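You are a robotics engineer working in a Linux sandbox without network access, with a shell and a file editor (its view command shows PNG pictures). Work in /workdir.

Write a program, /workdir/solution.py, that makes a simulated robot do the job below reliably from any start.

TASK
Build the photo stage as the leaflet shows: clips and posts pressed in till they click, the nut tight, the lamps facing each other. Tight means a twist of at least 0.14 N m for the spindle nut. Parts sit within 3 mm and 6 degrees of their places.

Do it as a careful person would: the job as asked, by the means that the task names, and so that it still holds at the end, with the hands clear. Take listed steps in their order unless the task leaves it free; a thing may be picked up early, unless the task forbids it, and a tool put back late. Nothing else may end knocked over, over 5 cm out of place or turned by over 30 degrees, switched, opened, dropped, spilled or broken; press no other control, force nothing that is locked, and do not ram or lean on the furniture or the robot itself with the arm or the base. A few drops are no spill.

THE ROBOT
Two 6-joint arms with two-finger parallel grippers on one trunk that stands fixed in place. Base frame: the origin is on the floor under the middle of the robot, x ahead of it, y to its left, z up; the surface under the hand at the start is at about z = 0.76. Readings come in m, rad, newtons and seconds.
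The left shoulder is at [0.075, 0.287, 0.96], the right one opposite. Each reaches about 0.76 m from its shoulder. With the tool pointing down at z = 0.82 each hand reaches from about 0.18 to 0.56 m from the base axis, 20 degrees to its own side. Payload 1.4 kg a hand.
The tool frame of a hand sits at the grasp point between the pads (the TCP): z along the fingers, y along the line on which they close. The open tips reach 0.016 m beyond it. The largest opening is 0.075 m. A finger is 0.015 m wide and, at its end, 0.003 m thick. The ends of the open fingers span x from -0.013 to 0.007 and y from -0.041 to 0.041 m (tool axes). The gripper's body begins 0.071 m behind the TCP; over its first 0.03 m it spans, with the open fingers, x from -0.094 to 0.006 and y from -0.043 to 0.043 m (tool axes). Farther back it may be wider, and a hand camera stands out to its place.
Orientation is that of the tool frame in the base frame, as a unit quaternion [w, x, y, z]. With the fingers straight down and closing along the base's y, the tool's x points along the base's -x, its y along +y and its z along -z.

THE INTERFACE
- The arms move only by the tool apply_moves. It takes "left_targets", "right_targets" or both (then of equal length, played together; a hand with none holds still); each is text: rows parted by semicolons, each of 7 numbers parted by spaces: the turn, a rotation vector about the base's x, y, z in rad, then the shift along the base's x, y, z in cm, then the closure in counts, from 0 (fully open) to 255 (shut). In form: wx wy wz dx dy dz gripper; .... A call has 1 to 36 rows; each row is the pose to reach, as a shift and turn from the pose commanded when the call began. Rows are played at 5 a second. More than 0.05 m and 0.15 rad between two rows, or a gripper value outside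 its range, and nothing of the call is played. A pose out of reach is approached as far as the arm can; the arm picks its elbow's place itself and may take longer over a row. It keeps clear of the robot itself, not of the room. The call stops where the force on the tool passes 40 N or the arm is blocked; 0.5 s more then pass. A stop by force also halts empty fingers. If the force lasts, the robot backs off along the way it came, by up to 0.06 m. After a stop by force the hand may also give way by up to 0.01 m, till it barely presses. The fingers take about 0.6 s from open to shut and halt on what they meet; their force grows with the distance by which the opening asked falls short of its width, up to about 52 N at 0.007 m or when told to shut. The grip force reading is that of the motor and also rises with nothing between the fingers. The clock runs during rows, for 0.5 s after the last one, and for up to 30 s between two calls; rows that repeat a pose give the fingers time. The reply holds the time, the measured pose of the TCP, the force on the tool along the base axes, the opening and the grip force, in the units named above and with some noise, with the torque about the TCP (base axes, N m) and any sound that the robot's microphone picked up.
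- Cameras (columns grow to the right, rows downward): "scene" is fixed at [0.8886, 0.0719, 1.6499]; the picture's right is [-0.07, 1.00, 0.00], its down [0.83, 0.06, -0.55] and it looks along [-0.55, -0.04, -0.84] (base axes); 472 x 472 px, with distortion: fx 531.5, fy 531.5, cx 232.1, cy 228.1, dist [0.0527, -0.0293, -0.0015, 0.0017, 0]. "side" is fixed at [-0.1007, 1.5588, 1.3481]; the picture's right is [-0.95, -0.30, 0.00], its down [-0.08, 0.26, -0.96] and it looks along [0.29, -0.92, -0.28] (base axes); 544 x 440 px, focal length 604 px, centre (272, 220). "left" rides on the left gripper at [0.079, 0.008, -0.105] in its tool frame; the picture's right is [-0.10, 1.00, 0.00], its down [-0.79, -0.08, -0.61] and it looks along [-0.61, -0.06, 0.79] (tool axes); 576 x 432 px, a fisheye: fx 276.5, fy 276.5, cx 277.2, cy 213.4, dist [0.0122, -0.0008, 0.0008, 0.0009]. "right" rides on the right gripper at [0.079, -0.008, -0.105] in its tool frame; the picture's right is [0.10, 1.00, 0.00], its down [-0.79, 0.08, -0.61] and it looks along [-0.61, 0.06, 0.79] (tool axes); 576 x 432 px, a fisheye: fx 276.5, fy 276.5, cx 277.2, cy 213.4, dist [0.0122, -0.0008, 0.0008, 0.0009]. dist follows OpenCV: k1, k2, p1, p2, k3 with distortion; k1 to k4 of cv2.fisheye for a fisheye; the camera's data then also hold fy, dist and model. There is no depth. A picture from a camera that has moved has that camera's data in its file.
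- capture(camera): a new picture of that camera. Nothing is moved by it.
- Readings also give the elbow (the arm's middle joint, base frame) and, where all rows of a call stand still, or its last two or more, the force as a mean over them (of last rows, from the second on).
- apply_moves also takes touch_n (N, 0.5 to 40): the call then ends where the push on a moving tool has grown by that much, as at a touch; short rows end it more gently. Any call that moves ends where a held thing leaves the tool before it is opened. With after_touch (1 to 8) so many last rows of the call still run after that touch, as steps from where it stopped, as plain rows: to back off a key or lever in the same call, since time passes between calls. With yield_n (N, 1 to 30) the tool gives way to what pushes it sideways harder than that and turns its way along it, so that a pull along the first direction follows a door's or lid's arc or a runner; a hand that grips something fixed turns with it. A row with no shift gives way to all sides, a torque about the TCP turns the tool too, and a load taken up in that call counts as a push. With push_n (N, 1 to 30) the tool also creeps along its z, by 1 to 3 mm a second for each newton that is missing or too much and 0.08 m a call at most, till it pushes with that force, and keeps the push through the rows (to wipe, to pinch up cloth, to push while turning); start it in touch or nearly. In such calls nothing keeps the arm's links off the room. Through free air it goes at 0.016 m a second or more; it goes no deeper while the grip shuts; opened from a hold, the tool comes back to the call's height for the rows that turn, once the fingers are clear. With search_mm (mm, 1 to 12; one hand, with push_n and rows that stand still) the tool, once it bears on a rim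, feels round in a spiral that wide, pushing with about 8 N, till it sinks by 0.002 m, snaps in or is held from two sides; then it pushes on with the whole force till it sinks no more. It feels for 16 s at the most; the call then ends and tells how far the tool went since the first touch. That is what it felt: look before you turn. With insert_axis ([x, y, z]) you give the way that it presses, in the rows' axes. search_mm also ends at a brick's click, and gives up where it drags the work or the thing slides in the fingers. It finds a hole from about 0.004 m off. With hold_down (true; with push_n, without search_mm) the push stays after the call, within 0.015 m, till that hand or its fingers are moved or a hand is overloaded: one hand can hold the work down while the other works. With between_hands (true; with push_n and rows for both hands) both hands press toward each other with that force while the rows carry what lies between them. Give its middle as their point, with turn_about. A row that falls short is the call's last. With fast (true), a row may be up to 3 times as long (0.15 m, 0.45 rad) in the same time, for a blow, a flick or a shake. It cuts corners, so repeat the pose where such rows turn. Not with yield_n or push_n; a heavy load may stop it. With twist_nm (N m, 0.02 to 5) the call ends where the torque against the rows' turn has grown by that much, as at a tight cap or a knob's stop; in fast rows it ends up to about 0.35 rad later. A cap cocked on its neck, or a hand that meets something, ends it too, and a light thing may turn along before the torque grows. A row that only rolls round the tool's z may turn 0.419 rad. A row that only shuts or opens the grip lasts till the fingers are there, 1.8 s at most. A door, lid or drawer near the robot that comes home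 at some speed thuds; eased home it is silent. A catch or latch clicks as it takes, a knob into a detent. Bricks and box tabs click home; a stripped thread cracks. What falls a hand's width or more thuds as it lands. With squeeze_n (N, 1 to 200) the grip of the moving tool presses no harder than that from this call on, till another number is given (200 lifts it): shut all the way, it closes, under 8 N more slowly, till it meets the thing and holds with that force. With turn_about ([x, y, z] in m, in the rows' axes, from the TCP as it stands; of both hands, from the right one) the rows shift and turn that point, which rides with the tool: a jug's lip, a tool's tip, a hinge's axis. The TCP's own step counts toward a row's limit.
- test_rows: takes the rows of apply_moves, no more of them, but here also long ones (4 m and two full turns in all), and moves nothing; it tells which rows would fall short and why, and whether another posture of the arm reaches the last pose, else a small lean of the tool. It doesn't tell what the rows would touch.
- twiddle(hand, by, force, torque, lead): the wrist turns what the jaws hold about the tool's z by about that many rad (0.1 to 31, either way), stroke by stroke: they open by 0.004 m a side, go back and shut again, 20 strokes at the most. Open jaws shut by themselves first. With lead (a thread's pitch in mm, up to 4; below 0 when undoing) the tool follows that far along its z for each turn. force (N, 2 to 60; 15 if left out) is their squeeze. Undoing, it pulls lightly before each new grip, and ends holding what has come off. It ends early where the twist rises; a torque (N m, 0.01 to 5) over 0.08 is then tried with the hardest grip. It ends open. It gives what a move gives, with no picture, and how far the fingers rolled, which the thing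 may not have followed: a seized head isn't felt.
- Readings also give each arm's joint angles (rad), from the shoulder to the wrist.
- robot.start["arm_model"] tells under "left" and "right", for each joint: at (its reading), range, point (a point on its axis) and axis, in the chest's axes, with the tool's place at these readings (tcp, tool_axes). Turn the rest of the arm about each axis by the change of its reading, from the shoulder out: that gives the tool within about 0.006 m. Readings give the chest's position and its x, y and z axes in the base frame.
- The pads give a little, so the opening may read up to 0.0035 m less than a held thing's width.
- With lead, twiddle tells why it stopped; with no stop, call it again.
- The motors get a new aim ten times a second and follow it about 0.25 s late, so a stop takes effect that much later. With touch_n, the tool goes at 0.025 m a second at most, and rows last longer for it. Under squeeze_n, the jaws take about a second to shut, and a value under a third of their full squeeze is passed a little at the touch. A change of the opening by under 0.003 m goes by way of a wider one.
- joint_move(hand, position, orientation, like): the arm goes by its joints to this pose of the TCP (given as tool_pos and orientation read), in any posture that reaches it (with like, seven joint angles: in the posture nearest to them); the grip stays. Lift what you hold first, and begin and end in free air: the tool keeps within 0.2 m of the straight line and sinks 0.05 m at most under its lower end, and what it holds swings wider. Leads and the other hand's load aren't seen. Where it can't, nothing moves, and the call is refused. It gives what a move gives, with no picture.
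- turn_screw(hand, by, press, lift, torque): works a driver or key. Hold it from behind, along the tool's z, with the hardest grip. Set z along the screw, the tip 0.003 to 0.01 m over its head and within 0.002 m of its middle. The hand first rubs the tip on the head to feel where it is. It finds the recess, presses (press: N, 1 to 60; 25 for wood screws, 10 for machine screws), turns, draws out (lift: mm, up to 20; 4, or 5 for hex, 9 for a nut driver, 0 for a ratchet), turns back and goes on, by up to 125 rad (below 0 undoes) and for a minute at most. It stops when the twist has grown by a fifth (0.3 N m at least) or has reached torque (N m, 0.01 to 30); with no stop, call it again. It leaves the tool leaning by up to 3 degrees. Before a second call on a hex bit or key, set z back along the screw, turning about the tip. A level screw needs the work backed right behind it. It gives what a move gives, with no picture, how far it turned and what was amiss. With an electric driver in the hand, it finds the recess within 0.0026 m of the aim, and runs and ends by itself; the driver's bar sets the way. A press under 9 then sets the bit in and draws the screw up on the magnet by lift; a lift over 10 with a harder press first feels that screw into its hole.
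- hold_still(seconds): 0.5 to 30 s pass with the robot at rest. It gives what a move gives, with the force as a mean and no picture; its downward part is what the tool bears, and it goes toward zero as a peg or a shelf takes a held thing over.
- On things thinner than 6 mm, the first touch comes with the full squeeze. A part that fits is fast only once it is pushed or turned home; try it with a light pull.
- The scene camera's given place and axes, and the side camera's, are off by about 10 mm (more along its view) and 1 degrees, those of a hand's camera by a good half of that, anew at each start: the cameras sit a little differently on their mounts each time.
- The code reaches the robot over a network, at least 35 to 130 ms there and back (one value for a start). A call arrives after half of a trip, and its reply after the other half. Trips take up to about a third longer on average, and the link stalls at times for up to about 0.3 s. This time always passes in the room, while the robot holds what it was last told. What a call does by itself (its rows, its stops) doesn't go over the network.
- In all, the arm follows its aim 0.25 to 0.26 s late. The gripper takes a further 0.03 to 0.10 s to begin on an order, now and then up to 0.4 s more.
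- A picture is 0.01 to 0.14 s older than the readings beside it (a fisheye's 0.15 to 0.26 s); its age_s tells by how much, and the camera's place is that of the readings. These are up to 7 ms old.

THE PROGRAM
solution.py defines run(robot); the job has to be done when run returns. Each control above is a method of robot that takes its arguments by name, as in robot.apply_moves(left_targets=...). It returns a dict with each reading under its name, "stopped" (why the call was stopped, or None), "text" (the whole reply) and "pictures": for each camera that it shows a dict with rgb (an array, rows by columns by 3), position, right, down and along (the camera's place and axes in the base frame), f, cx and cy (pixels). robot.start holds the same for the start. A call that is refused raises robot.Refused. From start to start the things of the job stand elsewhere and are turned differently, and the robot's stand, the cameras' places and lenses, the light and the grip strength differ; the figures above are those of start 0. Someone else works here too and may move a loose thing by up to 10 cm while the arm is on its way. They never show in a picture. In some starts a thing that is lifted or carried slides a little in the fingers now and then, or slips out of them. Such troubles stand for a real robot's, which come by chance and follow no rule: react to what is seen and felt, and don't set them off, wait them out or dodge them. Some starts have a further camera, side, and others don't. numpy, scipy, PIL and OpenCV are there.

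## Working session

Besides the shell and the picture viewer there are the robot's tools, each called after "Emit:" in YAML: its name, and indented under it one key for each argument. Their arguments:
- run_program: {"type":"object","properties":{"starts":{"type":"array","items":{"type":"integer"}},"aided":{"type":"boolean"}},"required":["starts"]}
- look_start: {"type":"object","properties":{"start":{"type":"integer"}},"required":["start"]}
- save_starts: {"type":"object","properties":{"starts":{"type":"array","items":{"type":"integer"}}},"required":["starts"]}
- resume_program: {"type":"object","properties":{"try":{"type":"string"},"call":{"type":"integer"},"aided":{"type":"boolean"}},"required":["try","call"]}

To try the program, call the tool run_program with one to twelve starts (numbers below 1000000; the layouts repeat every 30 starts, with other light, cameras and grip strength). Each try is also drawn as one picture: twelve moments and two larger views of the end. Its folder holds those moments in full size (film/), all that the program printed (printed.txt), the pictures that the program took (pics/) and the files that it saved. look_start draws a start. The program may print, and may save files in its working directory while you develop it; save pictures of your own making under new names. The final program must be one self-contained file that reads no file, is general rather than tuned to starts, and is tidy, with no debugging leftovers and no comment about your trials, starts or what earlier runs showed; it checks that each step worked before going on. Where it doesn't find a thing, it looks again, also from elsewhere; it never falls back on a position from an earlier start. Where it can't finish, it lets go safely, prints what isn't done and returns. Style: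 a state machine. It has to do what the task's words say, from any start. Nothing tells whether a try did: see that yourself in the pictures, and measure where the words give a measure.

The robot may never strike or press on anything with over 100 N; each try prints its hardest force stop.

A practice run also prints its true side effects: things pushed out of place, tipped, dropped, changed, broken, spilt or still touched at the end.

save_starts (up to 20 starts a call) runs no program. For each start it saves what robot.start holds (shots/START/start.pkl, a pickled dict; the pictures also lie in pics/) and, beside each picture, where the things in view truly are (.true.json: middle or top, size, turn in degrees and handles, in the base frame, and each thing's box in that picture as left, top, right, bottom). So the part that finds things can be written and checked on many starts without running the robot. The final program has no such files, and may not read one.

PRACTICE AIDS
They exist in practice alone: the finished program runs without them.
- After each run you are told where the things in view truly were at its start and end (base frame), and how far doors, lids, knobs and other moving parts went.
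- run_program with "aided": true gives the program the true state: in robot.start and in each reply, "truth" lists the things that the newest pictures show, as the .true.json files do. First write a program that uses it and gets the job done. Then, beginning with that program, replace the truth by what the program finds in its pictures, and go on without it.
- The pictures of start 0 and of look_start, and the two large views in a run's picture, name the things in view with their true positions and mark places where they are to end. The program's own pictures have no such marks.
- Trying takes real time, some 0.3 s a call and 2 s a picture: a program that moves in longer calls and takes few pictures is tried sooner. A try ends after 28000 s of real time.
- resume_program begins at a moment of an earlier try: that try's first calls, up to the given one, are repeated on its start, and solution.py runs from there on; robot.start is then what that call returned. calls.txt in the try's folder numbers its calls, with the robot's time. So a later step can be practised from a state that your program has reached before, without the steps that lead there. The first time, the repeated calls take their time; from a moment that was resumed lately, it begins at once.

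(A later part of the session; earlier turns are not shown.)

```bash
cd /workdir; cat src/kin.py src/cam.py src/fit.py
```

```text
import copy
import functools
import itertools

import numpy as np
import cv2
from scipy.spatial import ConvexHull
from scipy.spatial.distance import cdist
from scipy.spatial.transform import Rotation

HANDS = ('left', 'right')
SIDE = {'left': 1.0, 'right': -1.0}
OTHER = {'left': 'right', 'right': 'left'}
UP = np.array([0.0, 0.0, 1.0])
DOWN = np.diag([-1.0, 1.0, -1.0])


# ---------------------------------------------------------------- geometry

def rot(v):
    return cv2.Rodrigues(np.asarray(v, float))[0]


def rotvec(R):
    v = np.array([R[2, 1] - R[1, 2], R[0, 2] - R[2, 0], R[1, 0] - R[0, 1]]) / 2
    sin, cos = np.sqrt(v @ v), (R[0, 0] + R[1, 1] + R[2, 2] - 1) / 2
    if cos < -0.9:
        return Rotation.from_matrix(R).as_rotvec()
    return v * (np.arctan2(sin, cos) / sin if sin > 1e-9 else 1.0)


def rx(a):
    c, s = np.cos(a), np.sin(a)
    return np.array([[1, 0, 0], [0, c, -s], [0, s, c]])


def ry(a):
    c, s = np.cos(a), np.sin(a)
    return np.array([[c, 0, s], [0, 1, 0], [-s, 0, c]])


def rz(a):
    c, s = np.cos(a), np.sin(a)
    return np.array([[c, -s, 0], [s, c, 0], [0, 0, 1]])


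def pose(R=None, p=(0, 0, 0)):
    T = np.eye(4)
    if R is not None:
        T[:3, :3] = R
    T[:3, 3] = p
    return T


def inv(T):
    return pose(T[:3, :3].T, -T[:3, :3].T @ T[:3, 3])


def apply(T, pts):
    return np.asarray(pts, float) @ T[:3, :3].T + T[:3, 3]


def shifted(T, d):
    return pose(T[:3, :3], T[:3, 3] + d)


def unit(v):
    v = np.asarray(v, float)
    return v / (np.linalg.norm(v, axis=-1, keepdims=True) + 1e-12)


def wrap(a, period=2 * np.pi):
    return (a + period / 2) % period - period / 2


def gap(A, B):
    """Distance and angle between two poses."""
    return np.linalg.norm(A[:3, 3] - B[:3, 3]), np.linalg.norm(rotvec(A[:3, :3] @ B[:3, :3].T))


def nudged(T, e):
    """A pose turned about its own origin by e[:3] and shifted by e[3:]."""
    return pose(rot(e[:3]) @ T[:3, :3], T[:3, 3] + e[3:])


def offset(A, B):
    """The nudge that takes pose B to pose A."""
    return np.r_[rotvec(A[:3, :3] @ B[:3, :3].T), A[:3, 3] - B[:3, 3]]


def spread(tilt, turn, level, height):
    """A covariance of nudges from standard deviations in degrees and mm."""
    return np.diag(np.r_[np.radians([tilt, tilt, turn]), np.array([level, level, height]) / 1000] ** 2)


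def between(A, B, s):
    return pose(rot(s * rotvec(B[:3, :3] @ A[:3, :3].T)) @ A[:3, :3], (1 - s) * A[:3, 3] + s * B[:3, 3])


# ---------------------------------------------------------------- arm kinematics
# Joint angles are kept as turns about the base's own axes, the same for both arms:
# shoulder yaw, three pitches, wrist swing, wrist roll.

UPPER, FORE, FORE_RISE = 0.264, np.hypot(0.245, 0.06), np.arctan2(0.06, 0.245)
WRIST_DROP, TCP_AT = 0.074, np.array([0.044, 0.0, 0.1663])
Q_LOW = np.array([-2.5, -1.53, 0.035, -1.535, -1.535, -2.059])
Q_HIGH = np.array([2.5, 2.05, 3.05, 1.535, 1.535, 2.059])


def shoulder(hand):
    return np.array([0.06, 0.3 * SIDE[hand], 0.96])


def joints_of(hand, read):
    s = SIDE[hand]
    return np.array([-s * read[0], read[1], read[3], read[4], s * (read[5] - np.pi / 2), s * read[6]])


def chain(hand, q):
    """Points on the joint axes, the axes and the tool pose."""
    R1 = rz(q[0])
    p1 = shoulder(hand)
    p2 = p1 + 0.02 * R1[:, 0]
    p3 = p2 + R1 @ ry(q[1]) @ [0, 0, UPPER]
    p4 = p3 + R1 @ ry(q[1] + q[2] - np.pi / 2 - FORE_RISE) @ [FORE, 0, 0]
    R4 = R1 @ ry(q[1] + q[2] + q[3] - np.pi)
    p5 = p4 - WRIST_DROP * R4[:, 2]
    R5 = R4 @ rx(q[4])
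    R = R5 @ rz(q[5]) @ DOWN
    points = np.array([p1, p2, p3, p4, p5, p5])
    axes = np.array([UP, R1[:, 1], R1[:, 1], R1[:, 1], R4[:, 0], R5[:, 2]])
    return points, axes, pose(R, p5 + R @ TCP_AT)


def forward(hand, q):
    return chain(hand, q)[2]


def jacobian(hand, q, at=None):
    """Turn and shift of the tool (or of a point that rides with it) for each joint."""
    points, axes, T = chain(hand, q)
    return np.vstack([axes.T, np.cross(axes, (T[:3, 3] if at is None else at) - points).T])


def weight_torque(hand, q):
    """Roughly what the links' weight does to each joint, in N m."""
    P, axes, T = chain(hand, q)
    links = [(1, 1.2, (P[1] + P[2]) / 2), (2, 1.0, (P[2] + P[3]) / 2), (3, 0.45, (P[3] + P[4]) / 2),
             (5, 1.0, apply(T, [-0.035, 0, -0.1]))]
    return sum(9.81 * mass * (np.arange(6) <= last) * (axes * np.cross(UP, centre - P)).sum(1)
               for last, mass, centre in links)


def inverse(hand, T):
    """Joint angles for a tool pose, or None where the arm is too short."""
    w = T[:3, 3] - T[:3, :3] @ TCP_AT - shoulder(hand)
    yaw = np.arctan2(w[1], w[0])
    M = rz(-yaw) @ T[:3, :3] @ DOWN
    swing = -np.arcsin(np.clip(M[1, 2], -1, 1))
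    pitch, roll = np.arctan2(M[0, 2], M[2, 2]), np.arctan2(M[1, 0], M[1, 1])
    r = np.hypot(w[0], w[1]) + WRIST_DROP * np.sin(pitch) - 0.02
    z = w[2] + WRIST_DROP * np.cos(pitch)
    c = (r * r + z * z - UPPER ** 2 - FORE ** 2) / (2 * UPPER * FORE)
    if abs(c) > 1:
        return None
    bend = np.arccos(c)
    q2 = np.arctan2(r, z) - np.arctan2(FORE * np.sin(bend), UPPER + FORE * c)
    q3 = bend + FORE_RISE
    return np.array([yaw, q2, q3, wrap(pitch + np.pi - q2 - q3), swing, roll])


def leeway(q):
    """How far (rad) the arm is from its joint ends and from being stretched out."""
    if q is None:
        return -1.0
    return min((q - Q_LOW).min(), (Q_HIGH - q).min(), 0.5 * (q[2] - FORE_RISE - 0.15))


def read_pose(reply, hand):
    w, x, y, z = reply[hand + '_orientation']
    return pose(Rotation.from_quat([x, y, z, w]).as_matrix(), reply[hand + '_tool_pos'])


def tool_pose(p, heading, lean):
    """Fingers down with their back to the heading, then leant out along it."""
    return pose(rz(heading) @ ry(-lean) @ DOWN, p)


# ---------------------------------------------------------------- pictures

class View:
    """A picture with its lens; T is the camera's pose (x right, y down, z along)."""

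    def __init__(self, pic):
        self.rgb = np.asarray(pic['rgb'])
        self.h, self.w = self.rgb.shape[:2]
        u, _, vt = np.linalg.svd(np.array([pic['right'], pic['down'], pic['along']], float).T)
        self.T = pose(u @ vt, pic['position'])
        self.f = np.array([pic['f'], pic.get('fy', pic['f'])], float)
        self.c = np.array([pic['cx'], pic['cy']], float)
        self.fisheye = pic.get('model') == 'fisheye'
        self.k = np.array(pic.get('dist', np.zeros(5)), float)
        self.img = self.rgb.astype(np.float32)

    def lens(self, P):
        """Pixels of points given in the camera's own frame."""
        if self.fisheye:
            r = np.hypot(P[..., 0], P[..., 1]) + 1e-12
            a = np.arctan2(r, P[..., 2])
            k, a2 = self.k, a * a
            s = a * (1 + a2 * (k[0] + a2 * (k[1] + a2 * (k[2] + a2 * k[3])))) / r
            return P[..., :2] * s[..., None] * self.f + self.c
        xy = np.clip(P[..., :2] / np.maximum(P[..., 2:], 1e-3), -1.3, 1.3)
        x, y, k = xy[..., 0], xy[..., 1], self.k
        r2 = x * x + y * y
        s = 1 + r2 * (k[0] + r2 * (k[1] + r2 * k[4]))
        xd = x * s + 2 * k[2] * x * y + k[3] * (r2 + 2 * x * x)
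        yd = y * s + 2 * k[3] * x * y + k[2] * (r2 + 2 * y * y)
        return np.stack([xd, yd], -1) * self.f + self.c

    def project(self, P, T=None):
        return self.lens(apply(inv(self.T if T is None else T), P))

    def bearing(self, uv):
        """Unit rays of pixels in the camera's own frame."""
        xy = (np.asarray(uv, float) - self.c) / self.f
        if self.fisheye:
            d = np.linalg.norm(xy, axis=-1) + 1e-12
            a, k = d, self.k
            for _ in range(4):
                a2 = a * a
                a = d / (1 + a2 * (k[0] + a2 * (k[1] + a2 * (k[2] + a2 * k[3]))))
            return np.concatenate([xy * (np.sin(a) / d)[..., None], np.cos(a)[..., None]], -1)
        P = np.concatenate([xy, np.ones_like(xy[..., :1])], -1)
        for _ in range(4):
            P[..., :2] += xy - (self.lens(P) - self.c) / self.f
        return unit(P)

    def on_level(self, uv, z, T):
        d = self.bearing(uv) @ T[:3, :3].T
        return T[:3, 3] + d * ((z - T[2, 3]) / np.minimum(d[..., 2:], -1e-3))

    def inside(self, uv, border=3):
        ok = (uv[..., 0] > border) & (uv[..., 0] < self.w - 1 - border)
        ok &= (uv[..., 1] > border) & (uv[..., 1] < self.h - 1 - border)
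        if self.fisheye:
            ok &= np.linalg.norm(uv - self.c, axis=-1) < 282 - border
        return ok

    def sample(self, uv, img=None):
        uv = np.asarray(uv, np.float32)
        flat = uv.reshape(-1, 1, 2) if uv.ndim != 3 else uv
        out = cv2.remap(self.img if img is None else img, flat, None, cv2.INTER_LINEAR,
                        borderMode=cv2.BORDER_REPLICATE)
        return out.reshape(uv.shape[:-1] + out.shape[2:])


# ---------------------------------------------------------------- shapes and their outlines

# name: (usual colour, direction in colour space that tells it from an unknown ground)
PAINTS = {
    'white': ((215, 208, 195), (1, 1, 1)), 'black': ((12, 10, 8), (-1, -1, -1)),
    'finger': ((38, 34, 30), (-1, -1, -1)), 'plate': ((85, 82, 80), None),
    'steel': ((140, 135, 128), None), 'slate': ((55, 56, 62), None), 'wood': ((170, 125, 75), None),
    'yellow': ((190, 155, 20), (1, 1, -2)), 'brass': ((150, 115, 40), (1, 0.6, -1.6)),
    'red': ((175, 35, 25), (2, -1, -1)), 'orange': ((215, 100, 20), (1, -0.2, -0.8)),
    'blue': ((40, 75, 160), (-1, -0.3, 1.3)), 'green': ((30, 95, 35), (-1, 2, -1)),
    'lens': ((150, 125, 75), None),
}
PAINT_NAMES = list(PAINTS)
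PAINT_RGB = np.array([p[0] for p in PAINTS.values()], float)
PAINT_AXIS = unit([p[1] or (0, 0, 0) for p in PAINTS.values()])


class Hull:
    """A convex solid; lengths are given in mm."""

    def __init__(self, paint, corners, edges=()):
        self.paint = PAINT_NAMES.index(paint)
        self.corners = np.array(corners, float) / 1000
        self.planes = np.unique(ConvexHull(self.corners).equations.round(7), axis=0)
        self.edges = edges
        self.middle = (self.corners.min(0) + self.corners.max(0)) / 2
        self.size = np.linalg.norm(self.corners - self.middle, axis=1).max()
        self.thick = np.ptp(self.corners, axis=0).min() > 0.0005

    def hit(self, o, d):
        n, off = self.planes[:, :3], self.planes[:, 3]
        slope = d @ n.T
        t = -(o @ n.T + off) / np.where(np.abs(slope) < 1e-12, 1e-12, slope)
        enter = np.where(slope < 0, t, -np.inf)
        near, far = enter.max(1), np.where(slope >= 0, t, np.inf).min(1)
        return np.where((near < far) & (near > 0), near, np.inf), n[enter.argmax(1)]

    def lines(self, eye, step):
        return [segment(self.corners[a], self.corners[b], step) for a, b in self.edges]

    def depth(self, P):
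        return (P @ self.planes[:, :3].T + self.planes[:, 3]).max(-1)


class Disc:
    """An upright cylinder; lengths are given in mm."""

    def __init__(self, paint, r, z0, z1, at=(0, 0)):
        self.paint = PAINT_NAMES.index(paint)
        self.r, self.z0, self.z1, self.at = r / 1000, z0 / 1000, z1 / 1000, np.array(at) / 1000
        self.middle = np.r_[self.at, (self.z0 + self.z1) / 2]
        self.size = np.hypot(self.r, (self.z1 - self.z0) / 2)
        self.thick = self.z1 - self.z0 > 0.0005

    def hit(self, o, d):
        c = o[:2] - self.at
        a, b = (d[:, :2] ** 2).sum(1) + 1e-12, d[:, :2] @ c
        disc = b * b - a * (c @ c - self.r ** 2)
        root = np.sqrt(np.maximum(disc, 0))
        dz = np.where(np.abs(d[:, 2]) < 1e-12, 1e-12, d[:, 2])
        t0, t1 = (self.z0 - o[2]) / dz, (self.z1 - o[2]) / dz
        wall, cap = (-b - root) / a, np.minimum(t0, t1)
        near, far = np.maximum(wall, cap), np.minimum((-b + root) / a, np.maximum(t0, t1))
        n = np.zeros_like(d)
        n[:, :2] = (c + d[:, :2] * near[:, None]) / self.r * (wall > cap)[:, None]
        n[:, 2] = -np.sign(dz) * (wall <= cap)
        return np.where((disc > 0) & (near < far) & (near > 0), near, np.inf), n

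    def lines(self, eye, step):
        a = np.linspace(0, 2 * np.pi, max(12, int(2 * np.pi * self.r / step)), endpoint=False)
        ring, along = np.c_[np.cos(a), np.sin(a), 0 * a], np.c_[-np.sin(a), np.cos(a), 0 * a]
        out = [(ring * self.r + np.r_[self.at, self.z1], along)]
        if self.z1 - self.z0 > 0.001:
            out.append((ring * self.r + np.r_[self.at, self.z0], along))
            c = eye[:2] - self.at
            if np.linalg.norm(c) > self.r:
                for s in (-1, 1):
                    b = np.arctan2(c[1], c[0]) + s * np.arccos(self.r / np.linalg.norm(c))
                    p = self.at + self.r * np.array([np.cos(b), np.sin(b)])
                    out.append(segment(np.r_[p, self.z0], np.r_[p, self.z1], step))
        return out

    def depth(self, P):
        side = np.linalg.norm(P[..., :2] - self.at, axis=-1) - self.r
        return np.maximum(side, np.maximum(self.z0 - P[..., 2], P[..., 2] - self.z1))


def segment(a, b, step):
    length = np.linalg.norm(b - a)
    n = int(length / step + 0.3)
    s = (np.arange(n) + 1.0) / (n + 1)
    return a + s[:, None] * (b - a), np.tile((b - a) / length, (n, 1))


def box(paint, xs, ys, zs, drawn=True):
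    corners = [(x, y, z) for z in zs for y in ys for x in xs]
    edges = [(a, a + k) for a in range(8) for k in (1, 2, 4) if not a & k]
    thin = [k for k, v in zip((1, 2, 4), (xs, ys, zs)) if abs(v[1] - v[0]) < 1]
    edges = [(a, b) for a, b in edges if all(a & b & k for k in thin)]
    return Hull(paint, corners, edges if drawn else ())


def cast(bodies, eye, rays):
    """Distance, paint, normal and body of what the rays meet first; a body is (solids, pose)."""
    n = len(rays)
    dist, paint, normal, which = np.full(n, np.inf), np.full(n, -1), np.zeros((n, 3)), np.full(n, -1)
    for i, (solids, T) in enumerate(bodies):
        o, d = apply(inv(T), eye), rays @ T[:3, :3]
        for s in solids:
            c = s.middle - o
            near = np.flatnonzero(c @ c - (d @ c) ** 2 < s.size ** 2)
            if len(near):
                t, nrm = s.hit(o, d[near])
                first = t < dist[near]
                k = near[first]
                dist[k], paint[k], normal[k], which[k] = t[first], s.paint, nrm[first] @ T[:3, :3].T, i
    return dist, paint, normal, which


class Outline:
    """Points on the edges of a shape that a camera sees, and the colour step to be expected at each."""

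    def __init__(self, view, cam, solids, T, others=(), spacing=2.5, limit=420):
        eye = apply(inv(T), cam[:3, 3])
        step = spacing * max(np.linalg.norm(eye - solids[0].middle), 0.06) / view.f[0]
        lines = [line for s in solids for line in s.lines(eye, step)]
        self.P, self.D = (np.concatenate([line[i] for line in lines]) for i in (0, 1))
        self.axis = np.zeros_like(self.P)
        self.weight = np.ones(len(self.P))
        self.view, self.cam = view, cam
        self.keep(view.inside(self.at(T)[0], 5))
        if not len(self.P):
            return
        uv, n = self.at(T)
        reach = np.linalg.norm(self.P - eye, axis=1)
        offsets = np.array([-0.4, 0.4, -2.5, 2.5])[:, None, None]
        rays = view.bearing((uv + offsets * n).reshape(-1, 2)) @ cam[:3, :3].T
        dist, paint, normal, which = (v.reshape((4, len(uv)) + v.shape[1:])
                                      for v in cast([(solids, T)] + list(others), cam[:3, 3], rays))
        seen = (dist[:2].min(0) > reach - 0.0045) & (which[:2] == 0).any(0)
        seen &= ~((which[2:] > 0) & (dist[2:] < reach - 0.002)).any(0)
        turn = (normal[0] * normal[1]).sum(1)
        with np.errstate(invalid='ignore'):
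            crease = (paint[0] == paint[1]) & ((turn < 0.6) | (np.abs(dist[0] - dist[1]) > 0.005) & (turn < 0.9))
        a, b = paint[0], paint[1]
        both = (a >= 0) & (b >= 0)
        contrast = PAINT_RGB[b] - PAINT_RGB[a]
        lone = PAINT_AXIS[b] * (b >= 0)[:, None] - PAINT_AXIS[a] * (a >= 0)[:, None]
        sure = both & (np.linalg.norm(contrast, axis=1) > 110)
        self.axis = np.where(sure[:, None], unit(contrast), unit(lone))
        self.weight = np.where(crease, 0.4, 1.0)
        self.keep(seen & (crease | (a != b)))
        if len(self.P) > limit:
            self.keep(np.linspace(0, len(self.P) - 1, limit).astype(int))

    def keep(self, k):
        self.P, self.D, self.axis, self.weight = self.P[k], self.D[k], self.axis[k], self.weight[k]

    def at(self, T):
        """Pixels and picture normals of the points."""
        M = inv(self.cam) @ T
        uv = self.view.lens(apply(M, self.P))
        d = unit(self.view.lens(apply(M, self.P + 1e-4 * self.D)) - uv)
        return uv, np.c_[-d[:, 1], d[:, 0]]

    def slopes(self, T):
        """Pixel shifts for a turn about the shape's origin and for a shift."""
        uv = self.at(T)[0]
        return np.stack([(self.view.project(apply(nudged(T, e), self.P), self.cam) - uv) / 1e-5
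                         for e in np.eye(6) * 1e-5], -1)

    def strength(self, g):
        """How well colour gradients (..., point, colour) agree with the expected steps."""
        signed = np.abs(self.axis).sum(1) > 0
        return np.where(signed, (g * self.axis).sum(-1), 0.8 * np.linalg.norm(g, axis=-1))


def gradients(view):
    if not hasattr(view, 'slope'):
        smooth = cv2.GaussianBlur(view.img, (0, 0), 0.8)
        level = cv2.GaussianBlur(view.img.max(2), (0, 0), 2.0)[..., None] + 20
        view.slope = [cv2.Sobel(smooth, cv2.CV_32F, dx, 1 - dx) / (8 * level) for dx in (1, 0)]
    return view.slope


def edge_score(s):
    return s / (np.abs(s) + 0.05)


def sweep(line, T, cov, tries=2500):
    """The pose within the spread at which the outline lies best on the picture's edges, and its score."""
    few = line.__class__.__new__(line.__class__)
    few.__dict__.update(line.__dict__)
    few.keep(np.linspace(0, len(line.P) - 1, min(len(line.P), 140)).astype(int))
    uv, n = few.at(T)
    J = few.slopes(T)
    w, V = np.linalg.eigh(cov)
    root = V * np.sqrt(np.maximum(w, 0))
    A = J @ root
    w, V = np.linalg.eigh(np.einsum('nia,nib->ab', A, A) / len(uv))
    pixels, V = np.sqrt(np.maximum(w[::-1][:4], 1e-9)), V[:, ::-1][:, :4]
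    pitch = 1.3
    while np.prod(2 * np.floor(2.5 * pixels / pitch) + 1) > tries:
        pitch *= 1.08
    axes = [np.arange(-k, k + 1) * pitch / p for p, k in zip(pixels, np.floor(2.5 * pixels / pitch))]
    grid = np.stack(np.meshgrid(*axes), -1).reshape(-1, 4)
    steps = grid @ (root @ V).T
    at = uv + np.einsum('nia,ka->kni', J, steps)
    gx, gy = (line.view.sample(at, g) for g in gradients(line.view))
    score = edge_score(few.strength(gx * n[:, :1] + gy * n[:, 1:])) @ few.weight / few.weight.sum()
    best = np.argmax(score - 0.006 * (grid ** 2).sum(1))
    return nudged(T, steps[best]), score[best]


def find_edges(line, T, reach):
    """Along each normal: the offset of the nearest fitting edge, and its strength."""
    uv, n = line.at(T)
    t = np.arange(-reach - 2.0, reach + 2.01, 0.5)
    at = uv + t[:, None, None] * n
    side = np.c_[n[:, 1], -n[:, 0]] * 0.8
    profile = sum(line.view.sample(at + k * side) for k in (-1, 0, 1)) / 3
    g = (profile[3:-1] - profile[1:-3]) * 0.34 + (profile[4:] - profile[:-4]) * 0.33
    s = line.strength(g) / (profile.max(2).mean(0) + 20)
    t = t[2:-2]
    peak = (s[1:-1] >= s[:-2]) & (s[1:-1] > s[2:])
    k = 1 + np.argmax(np.where(peak, s[1:-1], 0) * np.exp(-0.5 * (t[1:-1, None] / (0.7 * reach)) ** 2), axis=0)
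    i = np.arange(len(uv))
    a, b, c = s[k - 1, i], s[k, i], s[k + 1, i]
    found = peak[k - 1, i] & (b > 0.012)
    return t[k] + np.clip(0.25 * (a - c) / np.minimum(a - 2 * b + c, -1e-9), -0.5, 0.5), b * found


class Match:
    """A fitted pose, the information that the picture gave on it, and how well the outline is borne out."""

    def __init__(self, T, info=None, quality=0.0, count=0, score=0.0, line=None):
        self.T, self.quality, self.count, self.score, self.line = T, quality, count, score, line
        self.info = np.zeros((6, 6)) if info is None else info
        self.pull = np.zeros(6)


def fit(view, cam, solids, T0, cov, others=(), start=None, search=True, outline=Outline):
    """Fits a shape's outline to a picture, beginning at T0 with the spread cov."""
    T = T0 if start is None else start
    prior = np.linalg.inv(cov + 1e-12 * np.eye(6))
    line = outline(view, cam, solids, T, others)
    if len(line.P) < 10:
        return Match(T)
    if search:
        T = sweep(line, T, cov)[0]
    for i, reach in enumerate((4, 3, 3, 2, 2, 2)):
        if i in (0, 3):
            line = outline(view, cam, solids, T, others)
            if len(line.P) < 10:
                return Match(T)
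        d, s = find_edges(line, T, reach)
        J = np.einsum('ni,nia->na', line.at(T)[1], line.slopes(T))
        base = line.weight * np.minimum(s / 0.08, 1) / 0.35 ** 2 / np.sqrt(max(1, len(d) / 12))
        e, away = np.zeros(6), offset(T, T0)
        for _ in range(5):
            w = base / (1 + ((d - J @ e) / (0.3 * reach)) ** 2) ** 2
            info = (J * w[:, None]).T @ J
            e = np.linalg.solve(info + prior, J.T @ (w * d) - prior @ away)
        T = nudged(T, e)
    left = d - J @ e
    good = (s > 0.02) & (np.abs(left) < 1.0)
    match = Match(T, info, good @ line.weight / line.weight.sum(), int(good.sum()),
                  (edge_score(s) * np.exp(-0.5 * (left / 0.8) ** 2)) @ line.weight / line.weight.sum(), line)
    match.pull = J.T @ (w * left) + info @ offset(T, T0)
    return match
```

```bash
cd /workdir; cat src/parts.py src/arm.py src/world.py
```

```text
# ---------------------------------------------------------------- the gripper

def finger_solids(width):
    half = width * 500
    side = [(6.3, 0, 16), (-6, 0, 16), (6.3, 2.6, 16), (-6, 2.6, 16), (6.3, 8.5, -14), (6.3, 2, -50),
            (6.3, 25, -50), (6.3, 26, -70), (6.3, 4, -70), (-75, 4, -62), (-75, 20, -70)]
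    fingers = [Hull('finger', [(x, s * (half + y), z) for x, y, z in side]) for s in (-1, 1)]
    return fingers + [box('finger', (-94, 8), (-46, 46), (-170, -68), drawn=False)]


class FingerOutline(Outline):
    """The edges of the fingers, which the hand's own camera always sees from the same side."""
    EDGES = [((-15.9, 0, 4), (-46.1, 1.93, -30), 1, 16), ((6.2, 3.14, 13), (6.05, 5.94, -2), -1, 9),
             ((6.33, 8.57, -14), (6.3, 21.14, -44), -1, 18), ((6.3, 1, 15.65), (6.3, 2, 15.65), -1, 3)]

    def __init__(self, view, cam, width, T, others=()):
        P, D = [], []
        for s in (-1, 1):
            for a, b, way, n in self.EDGES:
                a, b = (np.array(v) / 1000 * [1, s, 1] + [0, s * width / 2, 0] for v in (a, b))
                P.append(np.linspace(a, b, n))
                D.append(np.tile(unit(b - a) * way * s, (n, 1)))
        self.P, self.D = np.concatenate(P), np.concatenate(D)
        self.axis, self.weight = np.tile(unit([1, 1, 1]), (len(self.P), 1)), np.ones(len(self.P))
        self.view, self.cam = view, cam


# ---------------------------------------------------------------- the kit
# The base's frame lies in the middle of its top, x to the back, y to the left.

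TABLE, BOARD, BASE_TOP = 0.760, 0.766, 0.788
SPINDLE = (-12, 0)
POST_SOCKETS = ((-45, 100), (-45, -100))
CLIP_SOCKETS = ((65.7, 55.9), (65.7, -55.9))


def base_solids():
    solids = [box('plate', (-84.5, 84.5), (-119.2, 119.2), (-22, 0)), Disc('steel', 3.8, 0, 36.6, SPINDLE)]
    for (px, py), (x, y) in zip(POST_SOCKETS, CLIP_SOCKETS):
        solids += [Disc('white', 9.36, 0, 0.05, (px, py)), Disc('black', 5.18, 0, 0.1, (px, py)),
                   box('white', (x - 9.69, x + 9.69), (y - 12.48, y + 12.48), (0, 0.05)),
                   box('black', (x - 5.05, x + 5.05), (y - 8.29, y + 8.29), (0, 0.1))]
    return solids


SHAPES = {'base': base_solids()}


# ---------------------------------------------------------------- driving a soft arm

FRICTION_AHEAD = np.array([7, 18, 18, 23, 17, 16]) / 1000
FRICTION_BACK = np.array([7, 25, 22, 23, 17, 16]) / 1000
STIFFNESS = np.array([80.0, 80.0, 80.0, 10.0, 10.0, 10.0])
OPENING = 0.075


class Trouble(Exception):
    """A step that did not work out."""


class Arm:
    """Sends joint aims as rows, and leads each joint by as much as its friction holds it back."""

    def __init__(self, robot, hand):
        self.robot, self.hand = robot, hand
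        self.ahead, self.back = FRICTION_AHEAD.copy(), FRICTION_BACK.copy()
        self.grip, self.aim, self.sure = 0, None, False
        self.read(robot.start)

    def read(self, reply):
        hand = self.hand
        q = joints_of(hand, reply[hand + '_joint angles'])
        weights = np.r_[[0.4] * 3, [4.0] * 3][:, None]
        J = jacobian(hand, q) * weights
        miss = offset(read_pose(reply, hand), forward(hand, q)) * weights[:, 0]
        self.q = q + np.linalg.solve(J.T @ J + np.eye(6), J.T @ miss)
        self.aim = self.q if self.aim is None else self.aim
        self.width = reply[hand + '_width']
        self.reply = reply
        lag = self.aim - self.q
        self.play = np.clip(lag / np.array([0.005, 0.02, 0.02, 0.02, 0.015, 0.015]), -1, 1)
        self.strain = lag - np.clip(lag, -1.2 * FRICTION_BACK, 1.2 * FRICTION_AHEAD)
        self.load = weight_torque(hand, self.q) - STIFFNESS * self.strain

    def anchor(self):
        """Makes the commanded pose known by going to the present pose in free air."""
        T = forward(self.hand, self.q)
        x, y, z, w = Rotation.from_matrix(T[:3, :3]).as_quat()
        reply = self.robot.joint_move(hand=self.hand, position=T[:3, 3].tolist(), orientation=[w, x, y, z])
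        self.aim, self.sure = self.q, True
        self.read(reply)

    def send(self, aims, grip=None, **options):
        """Plays joint aims, one a row; tells whether they ran to their end."""
        self.grip = self.grip if grip is None else grip
        steps, last = [], self.aim
        for aim in aims:
            far, turn = gap(forward(self.hand, last), forward(self.hand, aim))
            n = int(max(far / 0.04, turn / 0.13)) + 1
            steps += [last + (aim - last) * (i + 1) / n for i in range(n)]
            last = aim
        for i in range(0, len(steps), 36):
            start = forward(self.hand, self.aim)
            rows = [offset(forward(self.hand, q), start) * [1, 1, 1, 100, 100, 100] for q in steps[i:i + 36]]
            text = ';'.join(' '.join('%.6f' % v for v in row) + ' %d' % self.grip for row in rows)
            reply = self.robot.apply_moves(**{self.hand + '_targets': text}, **options)
            whole = not reply['stopped'] and not any('out of reach' in key for key in reply)
            self.aim = steps[i:i + 36][-1]
            self.read(reply)
            if not whole:
                self.aim, self.sure = self.q, False
                self.read(reply)
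                return False
        return True

    def lead(self, goals):
        """The aims that bring the joints through these angles."""
        at, aim, aims = self.q, self.aim - self.strain, []
        for goal in goals:
            moves = np.abs(goal - at) > 0.0006
            aim = np.where(moves, goal + np.where(goal > at, self.ahead, -self.back), aim)
            at = np.where(moves, goal, at)
            aims.append(aim)
        return aims

    def follow(self, goals, grip=None):
        """Goes through joint angles in free air, and learns the friction from where the joints stop."""
        before, aims = self.q, self.lead(goals)
        if not self.send(aims + aims[-1:], grip):
            return False
        lag, wanted = self.aim - self.q, aims[-1] - goals[-1]
        tried = np.abs(goals[-1] - before) > 0.0006
        self.ahead = np.where(tried & np.isclose(wanted, self.ahead),
                              np.clip(lag, 0.3 * FRICTION_AHEAD, 1.8 * FRICTION_AHEAD), self.ahead)
        self.back = np.where(tried & np.isclose(wanted, -self.back),
                             np.clip(-lag, 0.3 * FRICTION_BACK, 1.8 * FRICTION_BACK), self.back)
        return True

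    def rest(self, rows=2):
        return self.send([self.aim] * rows)

    def open_to(self, width):
        self.send([self.aim] * 4, int(round(255 * np.clip(1 - width / OPENING, 0, 1))))

    def shut(self, force):
        self.send([self.aim] * 7, 255, squeeze_n=force)


# ---------------------------------------------------------------- what is known of the arms and the things
# One Kalman filter holds each arm's errors and each thing's pose. An arm's errors are: joint offsets,
# give under load, play, shift and tilt of its foot, the camera's mount, and a rest that changes as it moves.

OFFSETS, GIVE, PLAY, FOOT, MOUNT, REST = (slice(a, b) for a, b in zip((0, 6, 12, 18, 23, 29), (6, 12, 18, 23, 29, 35)))
ARM_ERRORS = np.r_[[0] * 6, 1, 2, 2, 7, 7, 7, -3, -1.6, -0.5, -2, -3.3, -4.6, [0] * 17] / 1000
ARM_SPREAD = np.r_[[35] * 6, 1, 1.5, 1.5, 4, 4, 4, [2] * 6, 15, 15, 8, 8, 8, 6, 6, 6, 5, 5, 5,
                   2.5, 2.5, 2.5, 0.6, 0.6, 0.6] / 1000


def camera_mount(hand):
    s = SIDE[hand]
    u, _, vt = np.linalg.svd(np.array([[-0.0975 * s, 0.9952, 0], [-0.7868, -0.0770 * s, -0.6123],
                                       [-0.6093, -0.0597 * s, 0.7907]]).T)
    return pose(u @ vt, [0.079, 0.0077 * s, -0.1046])


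MOUNTS = {hand: camera_mount(hand) for hand in HANDS}


class Thing:
    """A thing of some kind; T is its pose on its parent, which is the room (None), a hand or another thing."""

    def __init__(self, kind, k):
        self.kind, self.k, self.solids = kind, k, SHAPES[kind]
        self.parent, self.T, self.found = None, np.eye(4), False


class World:
    def __init__(self, arms):
        self.arms, self.things = arms, []
        self.k = {hand: np.arange(35) + 35 * i for i, hand in enumerate(HANDS)}
        self.errors = {hand: ARM_ERRORS.copy() for hand in HANDS}
        self.P = np.diag(np.tile(ARM_SPREAD, 2) ** 2)
        self.seen_at = {hand: arms[hand].q for hand in HANDS}

    def add(self, kind):
        n = len(self.P)
        self.P = np.pad(self.P, (0, 6))
        self.things.append(Thing(kind, np.arange(n, n + 6)))
        return self.things[-1]

    def put(self, thing, parent, T, cov):
        """Notes where a thing is, and forgets what was known of its pose."""
        thing.parent, thing.T, thing.found = parent, T, True
        self.P[thing.k], self.P[:, thing.k] = 0, 0
        self.P[np.ix_(thing.k, thing.k)] = cov

    def loosen(self, thing, cov):
        self.P[np.ix_(thing.k, thing.k)] += cov

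    def foot(self, hand, x):
        return nudged(pose(None, shoulder(hand)), np.r_[x[FOOT][:2], 0, x[FOOT][2:]]) @ pose(None, -shoulder(hand))

    def tool(self, hand, e=0):
        """The true pose of a tool, as far as it is known; e is added to the arm's errors."""
        arm, x = self.arms[hand], self.errors[hand] + e
        angles = arm.q + x[OFFSETS] + x[GIVE] * arm.load + x[PLAY] * arm.play
        return nudged(self.foot(hand, x) @ forward(hand, angles), x[REST])

    def rough_tool(self, hand, q):
        x = self.errors[hand]
        return self.foot(hand, x) @ forward(hand, q + x[OFFSETS])

    def joints_for(self, hand, T, exact=True):
        """The readings at which a tool truly has the pose T, or None."""
        x = self.errors[hand]
        angles = inverse(hand, inv(self.foot(hand, x)) @ nudged(T, -x[REST]))
        if angles is None:
            return None
        q = angles - x[OFFSETS]
        return q - x[GIVE] * weight_torque(hand, q) - x[PLAY] * self.arms[hand].play if exact else q

    def pose(self, who, e=None):
        """Pose in the room of a hand or a thing; e is added to the state."""
        if who is None:
            return np.eye(4)
        if who in HANDS:
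            return self.tool(who, 0 if e is None else e[self.k[who]])
        return self.pose(who.parent, e) @ (who.T if e is None else nudged(who.T, e[who.k]))

    def mount(self, hand, e=None):
        return nudged(MOUNTS[hand], self.errors[hand][MOUNT] + (0 if e is None else e[self.k[hand][MOUNT]]))

    def camera(self, hand, e=None):
        return self.pose(hand, e) @ self.mount(hand, e)

    def states_of(self, who):
        return [] if who is None else list(self.k[who]) if who in HANDS else list(who.k) + self.states_of(who.parent)

    def slopes(self, function, *whom):
        """How a pose, given as a function of the state, moves with the states of hands and things."""
        H, T = np.zeros((6, len(self.P))), function(None)
        for k in set(sum((self.states_of(who) for who in whom), [])):
            e = np.zeros(len(self.P))
            e[k] = 1e-5
            H[:, k] = offset(function(e), T) / 1e-5
        return H

    def sight(self, hand, thing):
        """How a thing would seem to move before a hand's camera with the states."""
        cam = self.camera(hand)
        return self.slopes(lambda e: cam @ inv(self.camera(hand, e)) @ self.pose(thing, e), hand, thing)

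    def age(self):
        """Lets each arm's rest error fade with the way that the arm has gone."""
        for hand, arm in self.arms.items():
            keep, k = np.exp(-np.linalg.norm(arm.q - self.seen_at[hand]) / 0.6), self.k[hand][REST]
            self.errors[hand][REST] *= keep
            self.P[k] *= keep
            self.P[:, k] *= keep
            self.P[k, k] += (1 - keep ** 2) * ARM_SPREAD[REST] ** 2
            self.seen_at[hand] = arm.q

    def learn(self, H, info, pull, noise):
        """Takes in a measurement of H times the state, given by its information and its pull."""
        damp = np.linalg.inv(np.eye(len(info)) + info @ noise)
        info, pull = damp @ info, damp @ pull
        cross = self.P @ H.T
        gain = cross @ np.linalg.inv(np.eye(len(info)) + info @ H @ cross)
        e = gain @ pull
        self.P -= gain @ info @ cross.T
        self.P = (self.P + self.P.T) / 2
        for hand in HANDS:
            self.errors[hand] += e[self.k[hand]]
        for thing in self.things:
            thing.T = nudged(thing.T, e[thing.k])

    def bodies(self, but=None):
        """All that could hide a thing from a camera."""
        hands = [(finger_solids(arm.width), self.pose(hand)) for hand, arm in self.arms.items()]
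        return hands + [(t.solids, self.pose(t)) for t in self.things if t.found and t is not but]

    def match(self, view, thing, start=None, search=True, wider=0):
        """Fits a thing's outline to a picture near where it is thought to be."""
        H = self.sight(view.hand, thing)
        cov = 2 * H @ self.P @ H.T + spread(0.3, 0.3, 0.4, 0.4) + wider
        match = fit(view, self.camera(view.hand), thing.solids, self.pose(thing), cov, self.bodies(thing),
                    start, search)
        match.H = H
        return match

    def believe(self, view, thing, match):
        """Takes in a match; blur makes a thing's size, and so its distance, the less sure the smaller it is."""
        ray = match.T[:3, 3] - self.camera(view.hand)[:3, 3]
        pixels = np.ptp(match.line.at(match.T)[0], axis=0).max() / 2 + 1
        noise = np.diag(np.r_[[0.1 / pixels] * 3, [0.1 * np.linalg.norm(ray) / view.f[0]] * 3] ** 2)
        noise[3:, 3:] += np.outer(ray, ray) * (0.25 / pixels) ** 2
        self.learn(match.H, match.info, match.pull, noise)

    def check_mount(self, view):
        """Learns how a camera sits from the open fingers in its picture."""
        hand = view.hand
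        cam = self.mount(hand)
        H = self.slopes(lambda e: cam @ inv(self.mount(hand, e)), hand)
        match = fit(view, cam, self.arms[hand].width, np.eye(4), 2 * H @ self.P @ H.T + spread(0.1, 0.1, 0.3, 0.3),
                    outline=FingerOutline)
        if match.quality > 0.8:
            self.learn(H, match.info, match.pull, spread(0.05, 0.05, 0.1, 0.1))
        return match.quality > 0.8
```

```bash
cd /workdir; cat src/find.py src/room.py src/body.py src/survey.py
```

```text
# ---------------------------------------------------------------- finding things in pictures

def socket_spots(view):
    """Pixels of dark holes within bright, colourless rims, the clearest first."""
    grey = view.img.min(2)
    spots = []
    for size in (7, 13, 25):
        shut = cv2.morphologyEx(grey, cv2.MORPH_CLOSE, cv2.getStructuringElement(cv2.MORPH_ELLIPSE, (size, size)))
        opened = cv2.morphologyEx(shut, cv2.MORPH_OPEN, np.ones((2 * size + 5, 2 * size + 5), np.uint8))
        holes = ((shut - grey > 0.4 * shut) & (shut > 1.25 * opened + 12)).astype(np.uint8)
        n, labels, stats, centres = cv2.connectedComponentsWithStats(holes)
        for i in range(1, n):
            x, y, w, h, area = stats[i]
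            if area < max(4, 0.5 * w * h) or max(w, h) > 2.2 * size or not view.inside(centres[i], 6):
                continue
            a = np.linspace(0, 2 * np.pi, 16, endpoint=False)
            ring = np.c_[np.cos(a) * (w + 1), np.sin(a) * (h + 1)] / 2
            cuts = view.sample(centres[i] + np.linspace(0.9, 3.2, 14)[:, None, None] * ring, grey)
            rim, ground = cuts[:9].max(0), cuts[7:].min(0)
            clear = np.percentile((rim - np.maximum(ground, grey[labels == i].min())) / (rim + 10), 20)
            if clear > 0.15:
                spots.append((clear, centres[i]))
    kept = []
    for _, uv in sorted(spots, key=lambda spot: -spot[0]):
        if all(np.linalg.norm(uv - other) > 6 for other in kept):
            kept.append(uv)
    return np.array(kept[:14]).reshape(-1, 2)


def base_guesses(view, cam):
    """Poses of the base at which three or four of its sockets lie on spots, the best first."""
    uv = socket_spots(view)
    uv = uv[(view.bearing(uv) @ cam[2, :3]) < -0.2]
    at = view.on_level(uv, BASE_TOP, cam)[:, :2] @ [1, 1j]
    marks = np.array(POST_SOCKETS + CLIP_SOCKETS) @ [0.001, 0.001j]
    guesses = {}
    for i, j in itertools.permutations(range(len(at)), 2):
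        for a, b in itertools.combinations(range(4), 2):
            turn = (at[j] - at[i]) / (marks[b] - marks[a])
            miss = np.abs(at[i] + turn * (marks[:, None] - marks[a]) - at)
            hit, nearest = miss.min(1) < 0.02, miss.argmin(1)
            if abs(np.log(abs(turn))) < 0.25 and hit.sum() >= 3:
                centre = at[i] - turn * marks[a]
                T = pose(rz(np.angle(turn)), [centre.real, centre.imag, BASE_TOP])
                guesses[tuple(np.where(hit, nearest, -1))] = T
    ranked = []
    for pairs, T0 in guesses.items():
        pairs, T = np.array(pairs), T0
        P, goal = np.c_[marks.real, marks.imag, np.zeros(4)][pairs >= 0], uv[pairs[pairs >= 0]]
        prior = np.linalg.inv(spread(3, 20, 50, 20))
        for _ in range(5):
            now = view.project(apply(T, P), cam).ravel()
            J = np.array([view.project(apply(nudged(T, e), P), cam).ravel() - now for e in np.eye(6) * 1e-5]).T / 1e-5
            T = nudged(T, np.linalg.solve(J.T @ J + prior, J.T @ (goal.ravel() - now) - prior @ offset(T, T0)))
        cost = ((view.project(apply(T, P), cam) - goal) ** 2).sum() + offset(T, T0) @ prior @ offset(T, T0)
        ranked.append((cost - 10 * len(P), T))
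    return [T for _, T in sorted(ranked, key=lambda guess: guess[0])[:4]]


# ---------------------------------------------------------------- keeping clear

STAND = [box('black', (-90, 158), (-450, 450), (790, 860))] + [Disc('black', 48, 860, 1000, (60, y)) for y in (-300, 300)]
RAISE = np.array([0, -1.0, 0, 1.0, 0, 0])


@functools.lru_cache(None)
def hand_balls(hand, width):
    """Balls (x, y, z, radius) that fill a hand, in its tool frame; the width is in mm."""
    balls = []
    for z in (16, 12, 8, 3, -3, -10, -18, -27, -37, -48, -60, -70):
        back, thick = max(-6 - (16 - z) * 0.885, -80), np.interp(z, (-70, -44, -14, 16), (27, 21, 8.5, 2.8))
        for x in np.linspace(back, 6.3, int((6.3 - back) / (6 + (16 - z) / 11)) + 1):
            balls += [(x, s * (width / 2 + y), z, 0) for s in (-1, 1) for y in (0, thick)]
    balls += [(x, y, -80, 11) for x in np.linspace(-85, -3, 6) for y in np.linspace(-37, 37, 6)]
    balls += [(-44, 0, z, 33) for z in (-110, -138, -166)] + [(x, 0, -116, 10) for x in range(-5, 75, 15)]
    balls.append((86, 8 * SIDE[hand], -114, 20))
    return np.array(balls) / 1000


def skin(solids):
    """Balls of no size along the edges of a shape."""
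    P = [line[0] for s in solids for line in s.lines(np.array([1.0, 0, 0]), 0.007)]
    P = np.concatenate(P + [s.corners for s in solids if isinstance(s, Hull)])
    return np.c_[P, np.zeros(len(P))]


def moved(T, balls):
    return np.c_[apply(T, balls[:, :3]), balls[:, 3]]


def balls_gap(A, B):
    return (cdist(A[:, :3], B[:, :3]) - A[:, 3:] - B[:, 3]).min()


def arm_balls(hand, q):
    """Balls along the wrist and the forearm, then five along the upper arm."""
    P, axes, _ = chain(hand, q)
    links = [[P[4] + 0.04 * axes[4], (P[3] + P[4]) / 2], np.linspace(P[3], P[2], 6)[:-1], np.linspace(P[2], P[1], 6)[:-1]]
    return np.c_[np.concatenate(links), np.full(12, 0.036)]


class Room:
    """What one hand has to keep clear of, as things stand now; "but" leaves things out."""

    def __init__(self, world, hand, but=(), other=True):
        self.world, self.hand = world, hand
        bodies = [(STAND, np.eye(4))]
        bodies += [(t.solids, world.pose(t)) for t in world.things if t.found and t.parent != hand and t not in but]
        self.solids = [(s, inv(T)) for solids, T in bodies for s in solids if s.thick]
        self.middles = np.array([apply(inv(T), s.middle) for s, T in self.solids])
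        self.sizes = np.array([s.size for s, _ in self.solids])
        self.load = [moved(t.T, skin(t.solids)) for t in world.things if t.found and t.parent == hand and t not in but]
        self.other = None
        if other:
            mate = world.arms[OTHER[hand]]
            self.other = self.balls(mate.hand, mate.q, world.tool(mate.hand), mate.width)

    def balls(self, hand, q, T, width, load=()):
        return np.concatenate([moved(T, b) for b in [hand_balls(hand, round(width * 1000))] + list(load)]
                              + [arm_balls(hand, q)])

    def clearance(self, q, width, T=None, far=0.03):
        """The least gap between the hand with its load and anything else, up to far."""
        T = self.world.rough_tool(self.hand, q) if T is None else T
        balls = self.balls(self.hand, q, T, width, self.load)
        P, r = balls[:-5, :3], balls[:-5, 3]
        least = min(far, (P[:, 2] - r).min() - TABLE, balls_gap(balls[:-12], balls[-5:]))
        near = cdist(self.middles, P) - r - self.sizes[:, None] < least
        for i in np.flatnonzero(near.any(1)):
            solid, into = self.solids[i]
            least = min(least, (solid.depth(apply(into, P[near[i]])) - r[near[i]]).min())
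        if self.other is not None and balls_gap(balls[::4], self.other[::4]) < 0.1:
            least = min(least, balls_gap(balls, self.other) - 0.003)
        return least

    def passable(self, a, b, width, margin):
        n = int(np.abs((b - a) * [0.6, 0.6, 0.5, 0.3, 0.25, 0.15]).sum() / 0.02) + 2
        order = sorted(range(1, n), key=lambda i: -(i & -i))
        return all(self.clearance(a + (b - a) * i / n, width) >= margin for i in order)

    def route(self, a, b, width):
        """Corners of a free way between two sets of joint angles, or None."""
        margin = min(0.02, 0.8 * self.clearance(a, width), 0.8 * self.clearance(b, width))
        margin = margin if margin > 0 else 1.3 * margin - 0.001

        def free(p, q):
            return leeway(q) > -0.03 and self.clearance(q, width) >= margin and self.passable(p, q, width, margin)

        if free(a, b):
            return [a, b]
        trees = [[[q]] + [[q, q + i * RAISE] for i in (0.15, 0.35, 0.6) if free(q, q + i * RAISE)] for q in (a, b)]
        for first, last in sorted(itertools.product(*trees), key=lambda ends: ends[1][-1][3] + ends[0][-1][3]):
            if free(first[-1], last[-1]):
                return first + last[::-1]
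        rng = np.random.default_rng(0)
        for i in range(500):
            tree, others = trees[i % 2], trees[1 - i % 2]
            branch = tree[rng.integers(len(tree))]
            q = branch[-1] + rng.choice([0.1, 0.2, 0.4]) * (rng.normal(0, 1, 6) + 0.4 * RAISE)
            if leeway(q) > 0.03 and free(branch[-1], q):
                tree.append(branch + [q])
                other = min(others, key=lambda way: np.abs(way[-1] - q)[:5].sum())
                if free(q, other[-1]):
                    way = (tree[-1] + other[::-1])[::1 - 2 * (i % 2)]
                    for k in range(len(way) - 2, 0, -1):
                        if free(way[k - 1], way[k + 1]):
                            del way[k]
                    return way
        return None


def viewpoints(world, hand, target, near, far, count=150, leans=(-0.5, 0.7), seed=0):
    """Joint angles and tool poses from which a hand's camera has a point in the free part of its picture."""
    rng = np.random.default_rng(seed)
    out = np.arctan2(*(target - shoulder(hand))[1::-1])
    for _ in range(count):
        R = tool_pose((0, 0, 0), out + rng.uniform(-1.8, 1.8), rng.uniform(*leans))[:3, :3] @ rx(rng.uniform(-0.4, 0.4))
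        ray = R @ unit([-rng.uniform(0.12, 0.36), rng.uniform(-0.2, 0.2), 1])
        T = pose(R, target - ray * rng.uniform(near, far) - R @ MOUNTS[hand][:3, 3])
        q = world.joints_for(hand, T, False)
        if leeway(q) > 0.08:
            yield q, T


# ---------------------------------------------------------------- moving and looking

def park_pose(hand):
    return tool_pose([0.28, 0.47 * SIDE[hand], 1.05], 0.6 * SIDE[hand], 0.4)


class Body:
    """The robot with what it knows: free moves, exact moves and pictures."""

    def __init__(self, robot):
        self.robot = robot
        self.arms = {hand: Arm(robot, hand) for hand in HANDS}
        self.world = World(self.arms)

    def travel(self, hand, q, but=()):
        """Goes to joint angles by a free way."""
        arm = self.arms[hand]
        for _ in range(3):
            if not arm.sure:
                arm.anchor()
            way = Room(self.world, hand, but).route(arm.q, q, arm.width)
            if way is None:
                raise Trouble('no free way for the %s hand' % hand)
            goals = []
            for a, b in zip(way, way[1:]):
                sweep = np.abs((b - a) * [0.5, 0.5, 0.45, 0.25, 0.2, 0.2]).max()
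                n = int(sweep / 0.024) + 2
                goals += [a + (b - a) * (0.5 - 0.5 * np.cos(np.pi * (i + 1) / n)) for i in range(n)]
            if arm.follow(goals):
                self.world.age()
                return
        raise Trouble('the %s hand was stopped on its way' % hand)

    def travel_to(self, hand, T, but=()):
        q = self.world.joints_for(hand, T)
        if leeway(q) < 0:
            raise Trouble('out of reach of the %s hand' % hand)
        self.travel(hand, q, but)

    def park(self, hand):
        if gap(self.world.tool(hand), park_pose(hand))[0] > 0.05:
            self.travel_to(hand, park_pose(hand))

    def glide(self, hand, T, step=0.012):
        """Moves a tool along a straight line."""
        arm, start = self.arms[hand], self.world.tool(hand)
        far, turn = gap(start, T)
        n = int(max(far / step, turn / 0.06)) + 1
        goals = [self.world.joints_for(hand, between(start, T, np.sin(np.pi / 2 * (i + 1) / n))) for i in range(n)]
        if min(leeway(q) for q in goals) < -0.03:
            raise Trouble('out of reach of the %s hand' % hand)
        done = arm.follow(goals)
        self.world.age()
        return done

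    def settle(self, hand, T, within=0.0004, point=(0, 0, 0), tries=5):
        """Corrects a tool's pose until a point that rides with it is where it should be."""
        for i in range(tries + 1):
            now = self.world.tool(hand)
            miss = np.linalg.norm(apply(now, point) - apply(T, point))
            if i == tries or miss < within and gap(now, T)[1] < 20 * within:
                break
            q = self.world.joints_for(hand, T)
            if q is None or not self.arms[hand].follow([q]):
                break
        self.world.age()
        return miss

    def look(self, hand):
        arm = self.arms[hand]
        for _ in range(4):
            before = arm.q
            arm.rest(1)
            if np.abs(arm.q - before).max() < 0.002:
                break
        self.world.age()
        view = View(self.robot.capture(camera=hand)['pictures'][hand])
        view.hand = hand
        return view


# ---------------------------------------------------------------- getting one's bearings

class Surveyor(Body):
    """Learns the arms' errors from pictures of the base, and finds things."""

    def __init__(self, robot):
        super().__init__(robot)
        self.base = self.world.add('base')
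        self.shots = []

    def calibrate_mount(self, hand):
        for lean, y in ((1.0, 0.25), (1.2, 0.4), (0.8, 0.15), (1.4, 0.3)):
            self.travel_to(hand, tool_pose([0.42, y * SIDE[hand], 1.1], 0, lean))
            if self.world.check_mount(self.look(hand)):
                return
        raise Trouble('the %s camera does not show its fingers' % hand)

    def sight_base(self, view, searching):
        """Takes in the base from a picture; searching, also where it is far from where it was thought to be."""
        world, base, cam = self.world, self.base, self.world.camera(view.hand)
        matches = [world.match(view, base)] if base.found else []
        if searching and not any(m.quality > 0.75 for m in matches):
            for T in base_guesses(view, cam):
                guess = fit(view, cam, base.solids, T, spread(2, 1, 3, 5), world.bodies(base))
                if guess.quality > 0.6 and not base.found:
                    yaw = np.arctan2(guess.T[1, 0], guess.T[0, 0])
                    world.put(base, None, pose(rz(yaw), np.r_[guess.T[:2, 3], BASE_TOP]), spread(0.05, 10, 50, 0.3))
                if guess.quality > 0.6:
                    matches.append(world.match(view, base, guess.T, False))
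        best = max(matches, key=lambda m: m.quality, default=None)
        if best is None or best.quality < 0.6 or best.count < 60:
            return False
        world.believe(view, base, best)
        return True

    def shoot(self, hand):
        """A picture that is kept, with the arm's state, to be gone over again."""
        view = self.look(hand)
        self.shots.append((view, {h: copy.copy(arm) for h, arm in self.arms.items()}))
        return view

    def overlook(self, hand, target):
        """Goes high over a place, to look down on it as steeply as may be."""
        room = Room(self.world, hand)
        views = [(unit(target - (T @ MOUNTS[hand])[:3, 3])[2] + 0.1 * abs(q[5]), q)
                 for q, T in viewpoints(self.world, hand, target, 0.33, 0.42, 500, (-0.1, 0.7)) if T[2, 3] > 0.96]
        for _, q in sorted(views, key=lambda view: view[0]):
            if room.clearance(q, OPENING, far=0.05) > 0.04:
                return self.travel(hand, q)
        raise Trouble('no view for the %s hand' % hand)

    def calibrate(self, hand, count=7):
        world, taken = self.world, []
        for x, y in ((0.47, 0.1), (0.47, -0.05), (0.47, 0.25), (0.35, 0.1), (0.58, 0.1)):
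            self.overlook(hand, world.pose(self.base)[:3, 3] if self.base.found and x == 0.47 and y == 0.1
                          else np.array([x, y, BASE_TOP]))
            if self.sight_base(self.shoot(hand), True):
                taken.append(self.arms[hand].q)
                break
        else:
            raise Trouble('the base is not to be seen')
        room = Room(world, hand)
        choices = [q for q, T in viewpoints(world, hand, world.pose(self.base)[:3, 3], 0.24, 0.36, 400)
                   if T[2, 3] > 0.94 and T[0, 3] < world.pose(self.base)[0, 3] + 0.03
                   and room.clearance(q, OPENING, far=0.05) > 0.04]
        tried = list(taken)
        while len(taken) < count and len(tried) < 2 * count and choices:
            apart = cdist(np.array(choices) * [2, 1.5, 1.5, 1, 1, 0.5], np.array(tried) * [2, 1.5, 1.5, 1, 1, 0.5])
            tried.append(choices.pop(apart.min(1).argmax()))
            self.travel(hand, tried[-1])
            if self.sight_base(self.shoot(hand), True):
                taken.append(tried[-1])
        if len(taken) < 4:
            raise Trouble('too few pictures of the base')

    def review(self):
        """Goes over the kept pictures again, now that the errors are roughly known."""
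        world, now = self.world, dict(self.arms)
        for hand in HANDS:
            k = np.delete(world.k[hand], MOUNT)
            world.P[k], world.P[:, k] = 0, 0
            world.P[k, k] = (np.delete(ARM_SPREAD, MOUNT) * 0.7) ** 2
        world.put(self.base, None, self.base.T, spread(0.05, 1, 5, 0.3))
        for view, arms in self.shots:
            self.arms.update(arms)
            world.age()
            self.sight_base(view, True)
        self.arms.update(now)
        world.age()
```

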